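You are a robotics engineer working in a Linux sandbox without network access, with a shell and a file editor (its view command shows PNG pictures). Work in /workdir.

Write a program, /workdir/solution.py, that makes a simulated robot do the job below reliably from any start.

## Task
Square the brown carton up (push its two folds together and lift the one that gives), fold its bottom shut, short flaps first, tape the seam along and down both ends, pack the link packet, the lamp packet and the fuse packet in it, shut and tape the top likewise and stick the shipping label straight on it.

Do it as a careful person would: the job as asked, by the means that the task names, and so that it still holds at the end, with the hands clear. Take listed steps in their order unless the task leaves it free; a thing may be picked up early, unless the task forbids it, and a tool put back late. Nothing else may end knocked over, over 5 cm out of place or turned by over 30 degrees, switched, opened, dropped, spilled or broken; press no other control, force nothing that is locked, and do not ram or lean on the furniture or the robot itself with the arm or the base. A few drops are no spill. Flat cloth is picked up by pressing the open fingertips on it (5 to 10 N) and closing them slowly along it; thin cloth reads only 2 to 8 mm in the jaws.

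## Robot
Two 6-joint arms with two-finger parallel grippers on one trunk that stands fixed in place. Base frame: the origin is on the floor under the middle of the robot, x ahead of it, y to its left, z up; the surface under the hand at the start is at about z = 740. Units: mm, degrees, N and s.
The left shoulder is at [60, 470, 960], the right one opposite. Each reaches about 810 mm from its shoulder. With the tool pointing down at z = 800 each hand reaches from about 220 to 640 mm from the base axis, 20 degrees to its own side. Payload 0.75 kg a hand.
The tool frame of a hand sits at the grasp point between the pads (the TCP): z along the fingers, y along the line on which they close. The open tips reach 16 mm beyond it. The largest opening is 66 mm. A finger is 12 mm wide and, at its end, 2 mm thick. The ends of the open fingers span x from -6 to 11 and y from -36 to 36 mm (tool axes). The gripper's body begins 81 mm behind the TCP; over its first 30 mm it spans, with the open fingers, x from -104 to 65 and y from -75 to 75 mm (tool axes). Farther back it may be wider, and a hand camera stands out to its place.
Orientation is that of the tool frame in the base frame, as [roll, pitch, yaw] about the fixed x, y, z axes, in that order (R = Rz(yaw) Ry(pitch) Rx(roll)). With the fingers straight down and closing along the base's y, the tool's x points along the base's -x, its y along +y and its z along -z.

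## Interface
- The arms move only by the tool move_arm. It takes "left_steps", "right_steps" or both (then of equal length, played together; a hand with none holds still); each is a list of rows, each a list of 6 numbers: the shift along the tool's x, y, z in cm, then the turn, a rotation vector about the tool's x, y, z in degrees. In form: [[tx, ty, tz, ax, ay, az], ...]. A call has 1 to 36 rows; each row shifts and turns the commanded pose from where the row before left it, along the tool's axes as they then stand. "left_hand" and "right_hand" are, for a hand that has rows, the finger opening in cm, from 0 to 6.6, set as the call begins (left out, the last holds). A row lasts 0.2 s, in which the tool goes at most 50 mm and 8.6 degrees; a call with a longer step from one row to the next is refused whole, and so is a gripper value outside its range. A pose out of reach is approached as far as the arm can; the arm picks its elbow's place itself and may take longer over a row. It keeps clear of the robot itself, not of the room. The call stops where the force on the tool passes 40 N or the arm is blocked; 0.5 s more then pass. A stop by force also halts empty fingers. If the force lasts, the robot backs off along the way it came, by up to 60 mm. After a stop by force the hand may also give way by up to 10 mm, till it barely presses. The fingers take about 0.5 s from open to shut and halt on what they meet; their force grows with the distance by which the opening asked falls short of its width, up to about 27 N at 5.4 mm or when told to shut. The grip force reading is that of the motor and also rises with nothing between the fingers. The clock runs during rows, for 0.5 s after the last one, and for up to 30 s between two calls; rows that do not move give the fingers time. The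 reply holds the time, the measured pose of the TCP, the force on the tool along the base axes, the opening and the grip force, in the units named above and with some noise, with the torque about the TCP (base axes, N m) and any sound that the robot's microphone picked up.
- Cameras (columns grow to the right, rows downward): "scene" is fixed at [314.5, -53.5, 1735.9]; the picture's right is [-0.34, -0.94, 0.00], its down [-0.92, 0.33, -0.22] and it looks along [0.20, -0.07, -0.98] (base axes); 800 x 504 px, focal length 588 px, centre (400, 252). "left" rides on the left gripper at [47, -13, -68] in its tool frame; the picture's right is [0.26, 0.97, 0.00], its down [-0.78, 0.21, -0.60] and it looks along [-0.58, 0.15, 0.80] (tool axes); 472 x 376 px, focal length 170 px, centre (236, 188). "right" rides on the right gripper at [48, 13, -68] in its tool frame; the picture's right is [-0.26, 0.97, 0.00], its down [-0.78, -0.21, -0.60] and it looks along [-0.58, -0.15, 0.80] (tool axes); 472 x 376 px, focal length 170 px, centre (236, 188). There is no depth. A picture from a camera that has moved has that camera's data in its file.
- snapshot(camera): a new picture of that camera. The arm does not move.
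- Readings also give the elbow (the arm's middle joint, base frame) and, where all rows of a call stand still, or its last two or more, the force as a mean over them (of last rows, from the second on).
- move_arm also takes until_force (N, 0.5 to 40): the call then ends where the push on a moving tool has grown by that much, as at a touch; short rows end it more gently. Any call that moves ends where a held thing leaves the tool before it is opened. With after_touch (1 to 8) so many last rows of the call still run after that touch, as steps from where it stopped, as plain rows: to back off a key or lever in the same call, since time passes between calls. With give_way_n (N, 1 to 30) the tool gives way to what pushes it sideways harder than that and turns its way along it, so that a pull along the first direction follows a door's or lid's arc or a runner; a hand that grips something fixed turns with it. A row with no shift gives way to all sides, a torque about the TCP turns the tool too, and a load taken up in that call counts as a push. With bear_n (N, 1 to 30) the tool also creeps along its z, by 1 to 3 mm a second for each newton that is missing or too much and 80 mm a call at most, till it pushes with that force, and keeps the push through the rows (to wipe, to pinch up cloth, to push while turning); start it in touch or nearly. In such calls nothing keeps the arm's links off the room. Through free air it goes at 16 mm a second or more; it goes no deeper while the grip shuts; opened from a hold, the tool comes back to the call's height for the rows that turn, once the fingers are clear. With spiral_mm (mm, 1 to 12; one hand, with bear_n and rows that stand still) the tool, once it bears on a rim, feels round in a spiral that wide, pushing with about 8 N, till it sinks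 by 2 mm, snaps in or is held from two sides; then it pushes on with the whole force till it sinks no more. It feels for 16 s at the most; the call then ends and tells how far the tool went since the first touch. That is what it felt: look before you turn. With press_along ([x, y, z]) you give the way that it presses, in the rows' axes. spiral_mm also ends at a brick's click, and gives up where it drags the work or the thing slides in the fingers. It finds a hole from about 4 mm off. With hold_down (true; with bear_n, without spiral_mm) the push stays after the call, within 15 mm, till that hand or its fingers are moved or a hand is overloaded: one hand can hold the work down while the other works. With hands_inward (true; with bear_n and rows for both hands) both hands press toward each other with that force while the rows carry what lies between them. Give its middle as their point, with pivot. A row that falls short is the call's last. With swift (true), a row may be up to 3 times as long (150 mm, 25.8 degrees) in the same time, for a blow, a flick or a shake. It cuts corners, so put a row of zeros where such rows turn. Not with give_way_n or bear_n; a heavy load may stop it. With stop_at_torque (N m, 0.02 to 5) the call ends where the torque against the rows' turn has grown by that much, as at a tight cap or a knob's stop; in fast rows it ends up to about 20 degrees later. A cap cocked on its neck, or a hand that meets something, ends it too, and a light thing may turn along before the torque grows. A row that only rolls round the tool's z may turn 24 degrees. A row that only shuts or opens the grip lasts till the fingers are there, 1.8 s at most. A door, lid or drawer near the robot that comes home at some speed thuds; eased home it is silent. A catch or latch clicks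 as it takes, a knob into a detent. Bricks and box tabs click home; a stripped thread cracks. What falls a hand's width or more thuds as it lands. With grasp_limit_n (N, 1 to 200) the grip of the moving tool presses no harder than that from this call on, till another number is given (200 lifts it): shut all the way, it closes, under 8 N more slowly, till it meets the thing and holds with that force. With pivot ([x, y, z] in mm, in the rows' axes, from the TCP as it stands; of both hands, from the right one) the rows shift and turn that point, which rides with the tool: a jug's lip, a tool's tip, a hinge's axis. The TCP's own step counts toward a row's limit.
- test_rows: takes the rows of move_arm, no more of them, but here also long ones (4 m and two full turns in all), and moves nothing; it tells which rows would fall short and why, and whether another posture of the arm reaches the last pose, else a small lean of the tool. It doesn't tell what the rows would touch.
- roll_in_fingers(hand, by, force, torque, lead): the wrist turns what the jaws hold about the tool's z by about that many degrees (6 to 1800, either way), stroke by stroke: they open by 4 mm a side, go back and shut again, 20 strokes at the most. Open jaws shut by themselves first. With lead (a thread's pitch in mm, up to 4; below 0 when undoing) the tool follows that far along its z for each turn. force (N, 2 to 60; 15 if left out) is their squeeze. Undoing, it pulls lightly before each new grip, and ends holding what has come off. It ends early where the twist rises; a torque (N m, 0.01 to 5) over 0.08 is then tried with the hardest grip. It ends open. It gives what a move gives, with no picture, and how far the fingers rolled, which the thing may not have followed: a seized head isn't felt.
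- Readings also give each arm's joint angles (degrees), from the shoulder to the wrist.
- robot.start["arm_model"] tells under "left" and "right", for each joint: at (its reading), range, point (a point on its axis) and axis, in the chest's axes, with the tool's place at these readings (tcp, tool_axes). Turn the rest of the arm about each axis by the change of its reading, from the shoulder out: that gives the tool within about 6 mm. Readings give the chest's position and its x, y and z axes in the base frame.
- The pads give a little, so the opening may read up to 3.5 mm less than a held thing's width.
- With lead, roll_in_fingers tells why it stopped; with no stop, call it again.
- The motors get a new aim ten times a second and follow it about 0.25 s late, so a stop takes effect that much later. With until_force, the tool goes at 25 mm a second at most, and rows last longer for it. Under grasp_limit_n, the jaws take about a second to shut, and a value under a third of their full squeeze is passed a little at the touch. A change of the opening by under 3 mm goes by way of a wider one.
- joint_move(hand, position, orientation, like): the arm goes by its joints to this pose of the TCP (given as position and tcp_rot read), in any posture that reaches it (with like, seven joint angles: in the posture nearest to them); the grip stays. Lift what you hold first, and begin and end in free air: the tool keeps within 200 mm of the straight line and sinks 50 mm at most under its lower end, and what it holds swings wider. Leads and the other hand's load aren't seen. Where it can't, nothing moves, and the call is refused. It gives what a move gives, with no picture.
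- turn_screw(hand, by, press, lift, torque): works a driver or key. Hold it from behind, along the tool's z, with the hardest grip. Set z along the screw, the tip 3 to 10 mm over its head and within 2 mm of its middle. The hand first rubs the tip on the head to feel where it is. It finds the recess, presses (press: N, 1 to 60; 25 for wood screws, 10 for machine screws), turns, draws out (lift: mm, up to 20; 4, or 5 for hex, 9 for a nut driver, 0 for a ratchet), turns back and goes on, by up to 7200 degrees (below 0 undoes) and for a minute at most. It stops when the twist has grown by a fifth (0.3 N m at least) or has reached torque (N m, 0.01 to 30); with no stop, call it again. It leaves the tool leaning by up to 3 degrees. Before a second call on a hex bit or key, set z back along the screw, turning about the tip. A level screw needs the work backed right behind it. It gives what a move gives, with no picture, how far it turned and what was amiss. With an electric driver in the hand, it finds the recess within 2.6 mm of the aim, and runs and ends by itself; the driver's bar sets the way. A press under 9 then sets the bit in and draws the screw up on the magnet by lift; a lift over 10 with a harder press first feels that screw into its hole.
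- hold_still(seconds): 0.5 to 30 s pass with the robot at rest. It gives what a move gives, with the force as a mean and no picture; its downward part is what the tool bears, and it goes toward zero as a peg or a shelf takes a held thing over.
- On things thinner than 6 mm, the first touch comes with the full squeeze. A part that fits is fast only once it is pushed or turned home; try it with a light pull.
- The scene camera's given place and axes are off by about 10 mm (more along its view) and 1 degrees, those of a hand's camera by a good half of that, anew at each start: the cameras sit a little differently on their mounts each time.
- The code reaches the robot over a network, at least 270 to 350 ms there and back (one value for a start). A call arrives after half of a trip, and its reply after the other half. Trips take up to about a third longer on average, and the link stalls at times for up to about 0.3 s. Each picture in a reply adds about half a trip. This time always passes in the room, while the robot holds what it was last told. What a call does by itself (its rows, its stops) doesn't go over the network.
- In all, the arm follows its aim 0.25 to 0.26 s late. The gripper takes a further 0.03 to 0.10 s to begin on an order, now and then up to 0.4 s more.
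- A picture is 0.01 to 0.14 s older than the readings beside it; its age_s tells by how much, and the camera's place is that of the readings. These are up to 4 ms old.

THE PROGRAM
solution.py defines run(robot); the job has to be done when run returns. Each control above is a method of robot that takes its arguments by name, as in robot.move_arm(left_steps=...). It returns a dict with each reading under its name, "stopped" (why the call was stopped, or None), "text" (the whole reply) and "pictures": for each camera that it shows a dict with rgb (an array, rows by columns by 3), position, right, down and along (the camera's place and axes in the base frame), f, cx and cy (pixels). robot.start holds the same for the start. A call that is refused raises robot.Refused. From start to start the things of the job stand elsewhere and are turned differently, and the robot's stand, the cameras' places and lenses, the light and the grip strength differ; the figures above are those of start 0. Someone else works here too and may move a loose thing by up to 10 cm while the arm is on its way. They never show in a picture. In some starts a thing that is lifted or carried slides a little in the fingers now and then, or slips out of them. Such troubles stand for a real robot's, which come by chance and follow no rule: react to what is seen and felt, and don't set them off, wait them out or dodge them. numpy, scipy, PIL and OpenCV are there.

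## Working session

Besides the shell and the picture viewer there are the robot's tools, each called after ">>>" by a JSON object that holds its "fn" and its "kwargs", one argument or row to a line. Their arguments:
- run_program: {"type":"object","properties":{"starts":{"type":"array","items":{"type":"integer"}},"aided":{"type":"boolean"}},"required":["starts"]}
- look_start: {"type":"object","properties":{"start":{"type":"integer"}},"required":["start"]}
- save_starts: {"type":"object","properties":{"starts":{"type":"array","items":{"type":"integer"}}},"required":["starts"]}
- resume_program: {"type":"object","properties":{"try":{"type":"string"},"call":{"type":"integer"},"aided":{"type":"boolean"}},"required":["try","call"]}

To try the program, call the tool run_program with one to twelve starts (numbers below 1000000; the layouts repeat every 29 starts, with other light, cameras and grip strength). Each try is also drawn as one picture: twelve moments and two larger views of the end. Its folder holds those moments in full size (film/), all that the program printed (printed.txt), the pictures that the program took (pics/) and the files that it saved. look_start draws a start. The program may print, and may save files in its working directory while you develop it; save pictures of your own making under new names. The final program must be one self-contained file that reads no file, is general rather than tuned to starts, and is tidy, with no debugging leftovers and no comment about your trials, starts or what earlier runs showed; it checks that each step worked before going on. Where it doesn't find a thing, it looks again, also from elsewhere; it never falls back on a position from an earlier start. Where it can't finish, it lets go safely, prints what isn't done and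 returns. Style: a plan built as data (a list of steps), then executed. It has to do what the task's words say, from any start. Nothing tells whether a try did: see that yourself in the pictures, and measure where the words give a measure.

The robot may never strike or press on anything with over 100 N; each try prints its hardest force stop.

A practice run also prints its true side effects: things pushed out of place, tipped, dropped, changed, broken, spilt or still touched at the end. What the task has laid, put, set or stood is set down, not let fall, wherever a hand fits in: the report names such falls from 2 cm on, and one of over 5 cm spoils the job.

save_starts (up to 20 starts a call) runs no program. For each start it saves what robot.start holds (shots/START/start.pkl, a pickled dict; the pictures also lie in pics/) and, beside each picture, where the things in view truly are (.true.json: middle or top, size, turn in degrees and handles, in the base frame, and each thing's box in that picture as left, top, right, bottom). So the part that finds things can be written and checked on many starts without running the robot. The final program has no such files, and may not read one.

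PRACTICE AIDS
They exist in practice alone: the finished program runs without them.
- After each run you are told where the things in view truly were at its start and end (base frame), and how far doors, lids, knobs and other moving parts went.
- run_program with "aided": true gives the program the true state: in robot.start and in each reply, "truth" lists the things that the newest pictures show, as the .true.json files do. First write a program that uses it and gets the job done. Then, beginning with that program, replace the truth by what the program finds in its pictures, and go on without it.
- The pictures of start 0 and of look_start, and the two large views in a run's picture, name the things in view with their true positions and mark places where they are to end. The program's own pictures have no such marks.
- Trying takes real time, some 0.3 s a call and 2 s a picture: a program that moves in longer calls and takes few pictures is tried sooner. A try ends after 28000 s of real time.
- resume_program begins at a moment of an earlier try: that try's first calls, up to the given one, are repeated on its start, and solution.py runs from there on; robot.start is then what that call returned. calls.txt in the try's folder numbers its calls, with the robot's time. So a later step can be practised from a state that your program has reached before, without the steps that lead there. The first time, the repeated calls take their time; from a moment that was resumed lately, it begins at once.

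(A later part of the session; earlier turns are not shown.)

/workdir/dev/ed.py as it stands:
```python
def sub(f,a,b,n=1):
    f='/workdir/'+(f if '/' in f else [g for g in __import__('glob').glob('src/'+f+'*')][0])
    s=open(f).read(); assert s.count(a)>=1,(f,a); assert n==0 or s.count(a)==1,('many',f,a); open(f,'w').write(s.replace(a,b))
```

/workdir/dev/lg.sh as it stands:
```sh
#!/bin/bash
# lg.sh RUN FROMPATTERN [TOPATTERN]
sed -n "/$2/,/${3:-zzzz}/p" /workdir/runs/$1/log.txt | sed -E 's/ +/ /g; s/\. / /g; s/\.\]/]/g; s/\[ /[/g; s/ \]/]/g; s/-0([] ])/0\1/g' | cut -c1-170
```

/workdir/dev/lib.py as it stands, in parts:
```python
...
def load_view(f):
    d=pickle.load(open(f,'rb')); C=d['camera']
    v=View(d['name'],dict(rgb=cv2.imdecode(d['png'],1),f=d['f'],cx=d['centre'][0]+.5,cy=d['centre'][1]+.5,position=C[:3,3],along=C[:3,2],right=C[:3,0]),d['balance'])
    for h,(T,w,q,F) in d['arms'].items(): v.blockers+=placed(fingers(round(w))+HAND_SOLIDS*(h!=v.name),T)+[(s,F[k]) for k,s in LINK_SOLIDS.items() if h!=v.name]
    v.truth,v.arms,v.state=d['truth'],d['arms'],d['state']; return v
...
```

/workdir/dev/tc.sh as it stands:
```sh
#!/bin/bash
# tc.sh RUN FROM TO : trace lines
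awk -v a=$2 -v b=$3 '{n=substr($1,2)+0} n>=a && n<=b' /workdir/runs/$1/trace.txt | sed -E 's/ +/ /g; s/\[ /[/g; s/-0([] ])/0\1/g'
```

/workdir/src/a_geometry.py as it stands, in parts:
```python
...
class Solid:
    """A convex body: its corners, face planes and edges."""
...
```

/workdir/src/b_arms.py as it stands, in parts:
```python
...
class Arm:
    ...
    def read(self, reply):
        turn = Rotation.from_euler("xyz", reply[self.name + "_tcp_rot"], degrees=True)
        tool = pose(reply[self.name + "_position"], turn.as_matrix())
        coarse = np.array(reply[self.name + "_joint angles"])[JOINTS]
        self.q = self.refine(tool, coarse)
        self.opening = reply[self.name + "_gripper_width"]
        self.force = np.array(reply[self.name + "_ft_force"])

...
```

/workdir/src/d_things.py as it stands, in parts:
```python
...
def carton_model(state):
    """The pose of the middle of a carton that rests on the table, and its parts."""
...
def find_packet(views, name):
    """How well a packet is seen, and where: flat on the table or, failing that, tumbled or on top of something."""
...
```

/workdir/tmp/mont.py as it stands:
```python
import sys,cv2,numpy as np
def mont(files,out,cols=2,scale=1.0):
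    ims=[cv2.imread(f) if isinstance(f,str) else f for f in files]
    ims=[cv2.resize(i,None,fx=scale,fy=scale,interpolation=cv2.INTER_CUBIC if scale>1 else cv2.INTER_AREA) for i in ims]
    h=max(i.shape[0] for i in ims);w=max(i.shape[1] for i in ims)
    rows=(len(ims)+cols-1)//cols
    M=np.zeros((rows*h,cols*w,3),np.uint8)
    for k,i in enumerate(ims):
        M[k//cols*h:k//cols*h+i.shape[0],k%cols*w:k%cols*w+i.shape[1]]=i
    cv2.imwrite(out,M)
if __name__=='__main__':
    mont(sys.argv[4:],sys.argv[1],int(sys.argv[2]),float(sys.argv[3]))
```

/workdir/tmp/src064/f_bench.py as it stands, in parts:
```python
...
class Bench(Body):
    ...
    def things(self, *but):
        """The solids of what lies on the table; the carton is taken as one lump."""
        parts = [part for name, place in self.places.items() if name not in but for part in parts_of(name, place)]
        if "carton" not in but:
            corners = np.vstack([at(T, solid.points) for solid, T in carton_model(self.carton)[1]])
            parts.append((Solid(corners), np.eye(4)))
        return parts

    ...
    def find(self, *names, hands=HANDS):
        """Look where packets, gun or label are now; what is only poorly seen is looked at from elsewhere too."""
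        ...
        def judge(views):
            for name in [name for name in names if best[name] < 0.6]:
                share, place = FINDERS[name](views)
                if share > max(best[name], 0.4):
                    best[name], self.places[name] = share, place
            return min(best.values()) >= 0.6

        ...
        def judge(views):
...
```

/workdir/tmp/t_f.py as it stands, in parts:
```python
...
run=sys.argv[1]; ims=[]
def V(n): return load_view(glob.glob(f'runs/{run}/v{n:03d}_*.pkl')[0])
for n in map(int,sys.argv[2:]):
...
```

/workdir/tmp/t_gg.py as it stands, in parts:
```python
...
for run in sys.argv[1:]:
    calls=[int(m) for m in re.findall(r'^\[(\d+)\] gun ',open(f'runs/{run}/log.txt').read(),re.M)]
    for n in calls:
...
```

View /workdir/tmp/m.png

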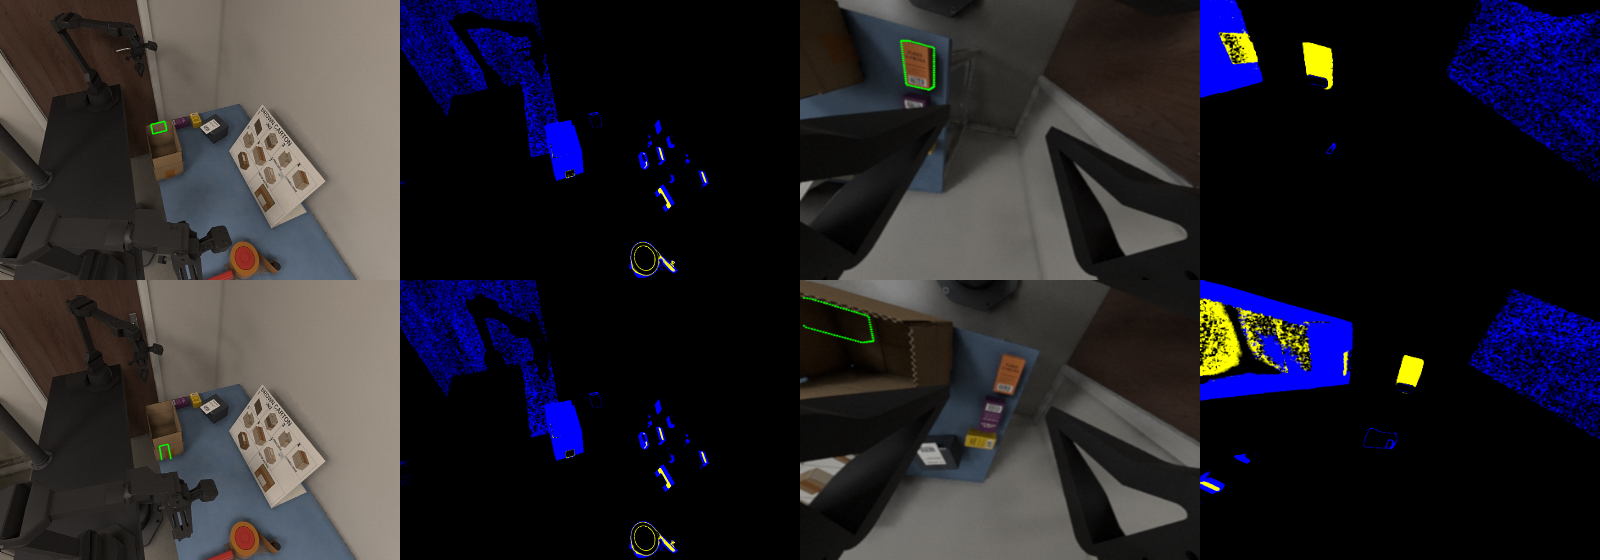

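```bash
cd /workdir && cat > tmp/e7.py <<'E'
import sys; sys.path.insert(0,'dev')
from ed import sub
sub('f','''    def survey(self):''','''    def past_carton(self, views):
        """The same pictures, in which what the carton hides does not count once that is no longer flat."""
        if self.carton[SKEW] != FLAT_SKEW:
            for view in views:
                view.blockers += self.things(*self.places)
        return views

    def survey(self):''')
sub('f','''        def judge(views):
            for name in [name''','''        def judge(views):
            views = self.past_carton(views)
            for name in [name''')
sub('h','find_packet(self.views("left"), name)','find_packet(self.past_carton(self.views("left")), name)')
E
python tmp/e7.py; cat > tmp/t_f2.py <<'E'
import sys; sys.path.insert(0,'dev')
from lib import *
import re
def group(run,n):
    fs=[]
    while True:
        fs.insert(0,glob.glob(f'runs/{run}/v{n:03d}_*.pkl')[0]); n-=1
        if 'scene' in fs[0]: return fs
def both(run,n,name):
    r=[]
    for blk in (0,1):
        vs=[load_view(f) for f in group(run,n)]
        if blk:
            for v in vs: v.blockers+=[(Solid(np.vstack([at(T,s.points) for s,T in carton_model(v.state)[1]])),np.eye(4))]
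        r.append(FINDERS[name](vs))
    return f'{name[:2]} {r[0][0]:.2f}>{r[1][0]:.2f}'+(f' D{np.linalg.norm(r[0][1][:2]-r[1][1][:2]):.0f}' if np.linalg.norm(r[0][1][:2]-r[1][1][:2])>2 or len(r[0][1])!=len(r[1][1]) else '')
for run in sys.argv[1:]:
    L=open(f'runs/{run}/log.txt').read().split('STEP 3')[1]; o=[]
    jobs=[(int(n),re.findall(r'(link|lamp|fuse|gun|label)\[',l)) for n,l in re.findall(r'^\[(\d+)\] find(.*)',L,re.M)]
    if '156' in run: jobs+=[(n,['fuse']) for n in (325,329,333,337)]
    for n,names in jobs: o+=[both(run,n,m) for m in names if m in('fuse','gun','label') or len(names)==1]
    print(run[4:],' '.join(o).replace('0.','.'),flush=True)
E
(python tmp/t_f2.py 066_start{156,154,157} & python tmp/t_f2.py 066_start{165,166,170}; wait)
```

```text
start156 gu .85>.85 gu .79>.79 fu .36>.73 fu .17>.62 D318 fu .00>.84 D141 fu .09>.80 D339
start165 gu .81>.81 gu .80>.80 fu .91>.91 li 1.00>1.00 fu .89>.89 li .99>.99 fu .95>.95 li 1.00>1.00 fu .93>.93 la .98>.98 fu .92>.92 fu .99>.99 gu .79>.79 gu .73>.73 la .73>.73 la .86>.86
start154 gu .90>.90 gu .91>.91 fu .82>.82 li 1.00>1.00 fu .82>.82 la 1.00>1.00 fu .80>.80 fu 1.00>1.00 gu .92>.92 gu .92>.92 la .76>.76 la .83>.83
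start166 gu .67>.67 gu .84>.84 fu .88>.88 li 1.00>1.00 fu .89>.89 la .93>.93 fu .88>.88 fu 1.00>1.00 gu .86>.86 gu .79>.79 la .76>.76 la .87>.87
start170 gu .81>.81 gu .85>.85 fu .91>.91 li .85>.85 fu .94>.94 la .93>.93 fu .92>.92 fu .93>.93 gu .79>.79 gu .84>.84 la .76>.76 la .83>.83
start157 gu .88>.88 gu .86>.86 fu .73>.73 fu .61>.61 fu .74>.74 li .97>.97 fu .74>.74 la .97>.97 fu .74>.74 fu .75>.75 gu .89>.89 gu .84>.84 la .81>.81 la .86>.86
```

```bash
cd /workdir && dev/lg.sh 066_start153 "STEP 7" "STEP 8" | grep -v "loc \|^DO" | cut -c1-110; dev/tc.sh 066_start153 393 394;  dev/lg.sh 066_start165 "STEP 5" "STEP 6" | grep -v "loc \|^DO" | cut -c1-110; dev/tc.sh 066_start165 317 318; dev/lg.sh 066_start170 "STEP 1 " "STEP 2" | grep "lamp" | head -6 | cut -c1-110; dev/tc.sh 066_start170 61 62
```

```text
STEP 7 pack the fuse packet call 378 t 729
[387] find fuse[327 225 0] [0.97]
[390] find fuse[327 225 0] [1.0]
 at ['pack:249', 'pick_packet:186'] 394
Trying to pack the fuse packet: the fuse packet is not in the fingers.
[409] find fuse[361 151 0] [0.98]
[412] find fuse[361 151 0] [1.0]
 [418] stopped in row 2 (left hand): the held thing left the tool; the commanded pose is now the measured one
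 at ['pack:241', 'make_room:163', 'set_packet:205', 'reach:373'] 418
Trying to pack the fuse packet: a move was stopped: stopped in row 2 (left hand): the held thing left the tool
[435] find fuse[368 154 -9] [0.96]
[438] find fuse[368 154 -9] [1.0]
[450] find fuse[358 186 1] [0.95]
[453] find fuse[358 186 1] [1.0]
STEP 8 shut and tape its top call 467 t 858
[393] pick_packet:183 l [325 247 758] e[-2 1 0] F[2 -1 5] w66 
[394] pick_packet:184 l [325 247 758] e[-1 1 0] F[-3 2 0] w21 
STEP 5 pack the link packet call 301 t 585
[312] find link[585 190 1] lamp[373 219 -90] fuse[491 179 40] [1.0, 0.94, 0.91]
[315] find link[585 189 0] [1.0]
 at ['pack:249', 'pick_packet:186'] 318
Trying to pack the link packet: the link packet is not in the fingers.
[333] find link[629 217 -1] lamp[373 219 -90] fuse[491 179 39] [1.0, 0.93, 0.89]
[336] find link[629 217 -1] [0.99]
[348] find link[585 190 1] lamp[373 219 -90] fuse[491 178 40] [1.0, 0.94, 0.95]
[351] find link[585 189 1] [1.0]
STEP 6 pack the lamp packet call 367 t 692
[317] pick_packet:183 l [585 209 774] e[1 -2 11] F[-9 4 12] w65 
[318] pick_packet:184 l [590 209 774] e[5 -1 11] F[-7 5 4] w27 
[39] find link[389 -43 -85] lamp[381 79 -51] fuse[283 129 2] [0.84, 0.92, 0.97]
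[56] find link[452 188 0] lamp[381 80 -51] fuse[283 129 2] [0.98, 0.88, 0.96]
[59] find lamp[381 79 -50] [0.99]
Trying to lay the packets aside: the lamp packet is not in the fingers.
[72] find link[452 188 0] lamp[323 7 -46] fuse[283 129 2] [0.96, 0.91, 0.96]
[75] find lamp[323 7 -46] [0.91]
[61] pick_packet:183 l [381 79 758] e[0 0 -1] F[0 0 3] w66 
[62] pick_packet:184 l [381 80 757] e[0 1 -2] F[-3 3 -1] w0 
```

```bash
cd /workdir; python dev/walls.py runs/066_start{165,166,167,168,169,170}; python dev/dry.py 20 11 | tail -2 | cut -c1-200
```

```text
  from [ 77.9  57.8  21.7 142.3 -79.5 -20.1] [] 608
 ok 302 calls 776 s cpu 11
```

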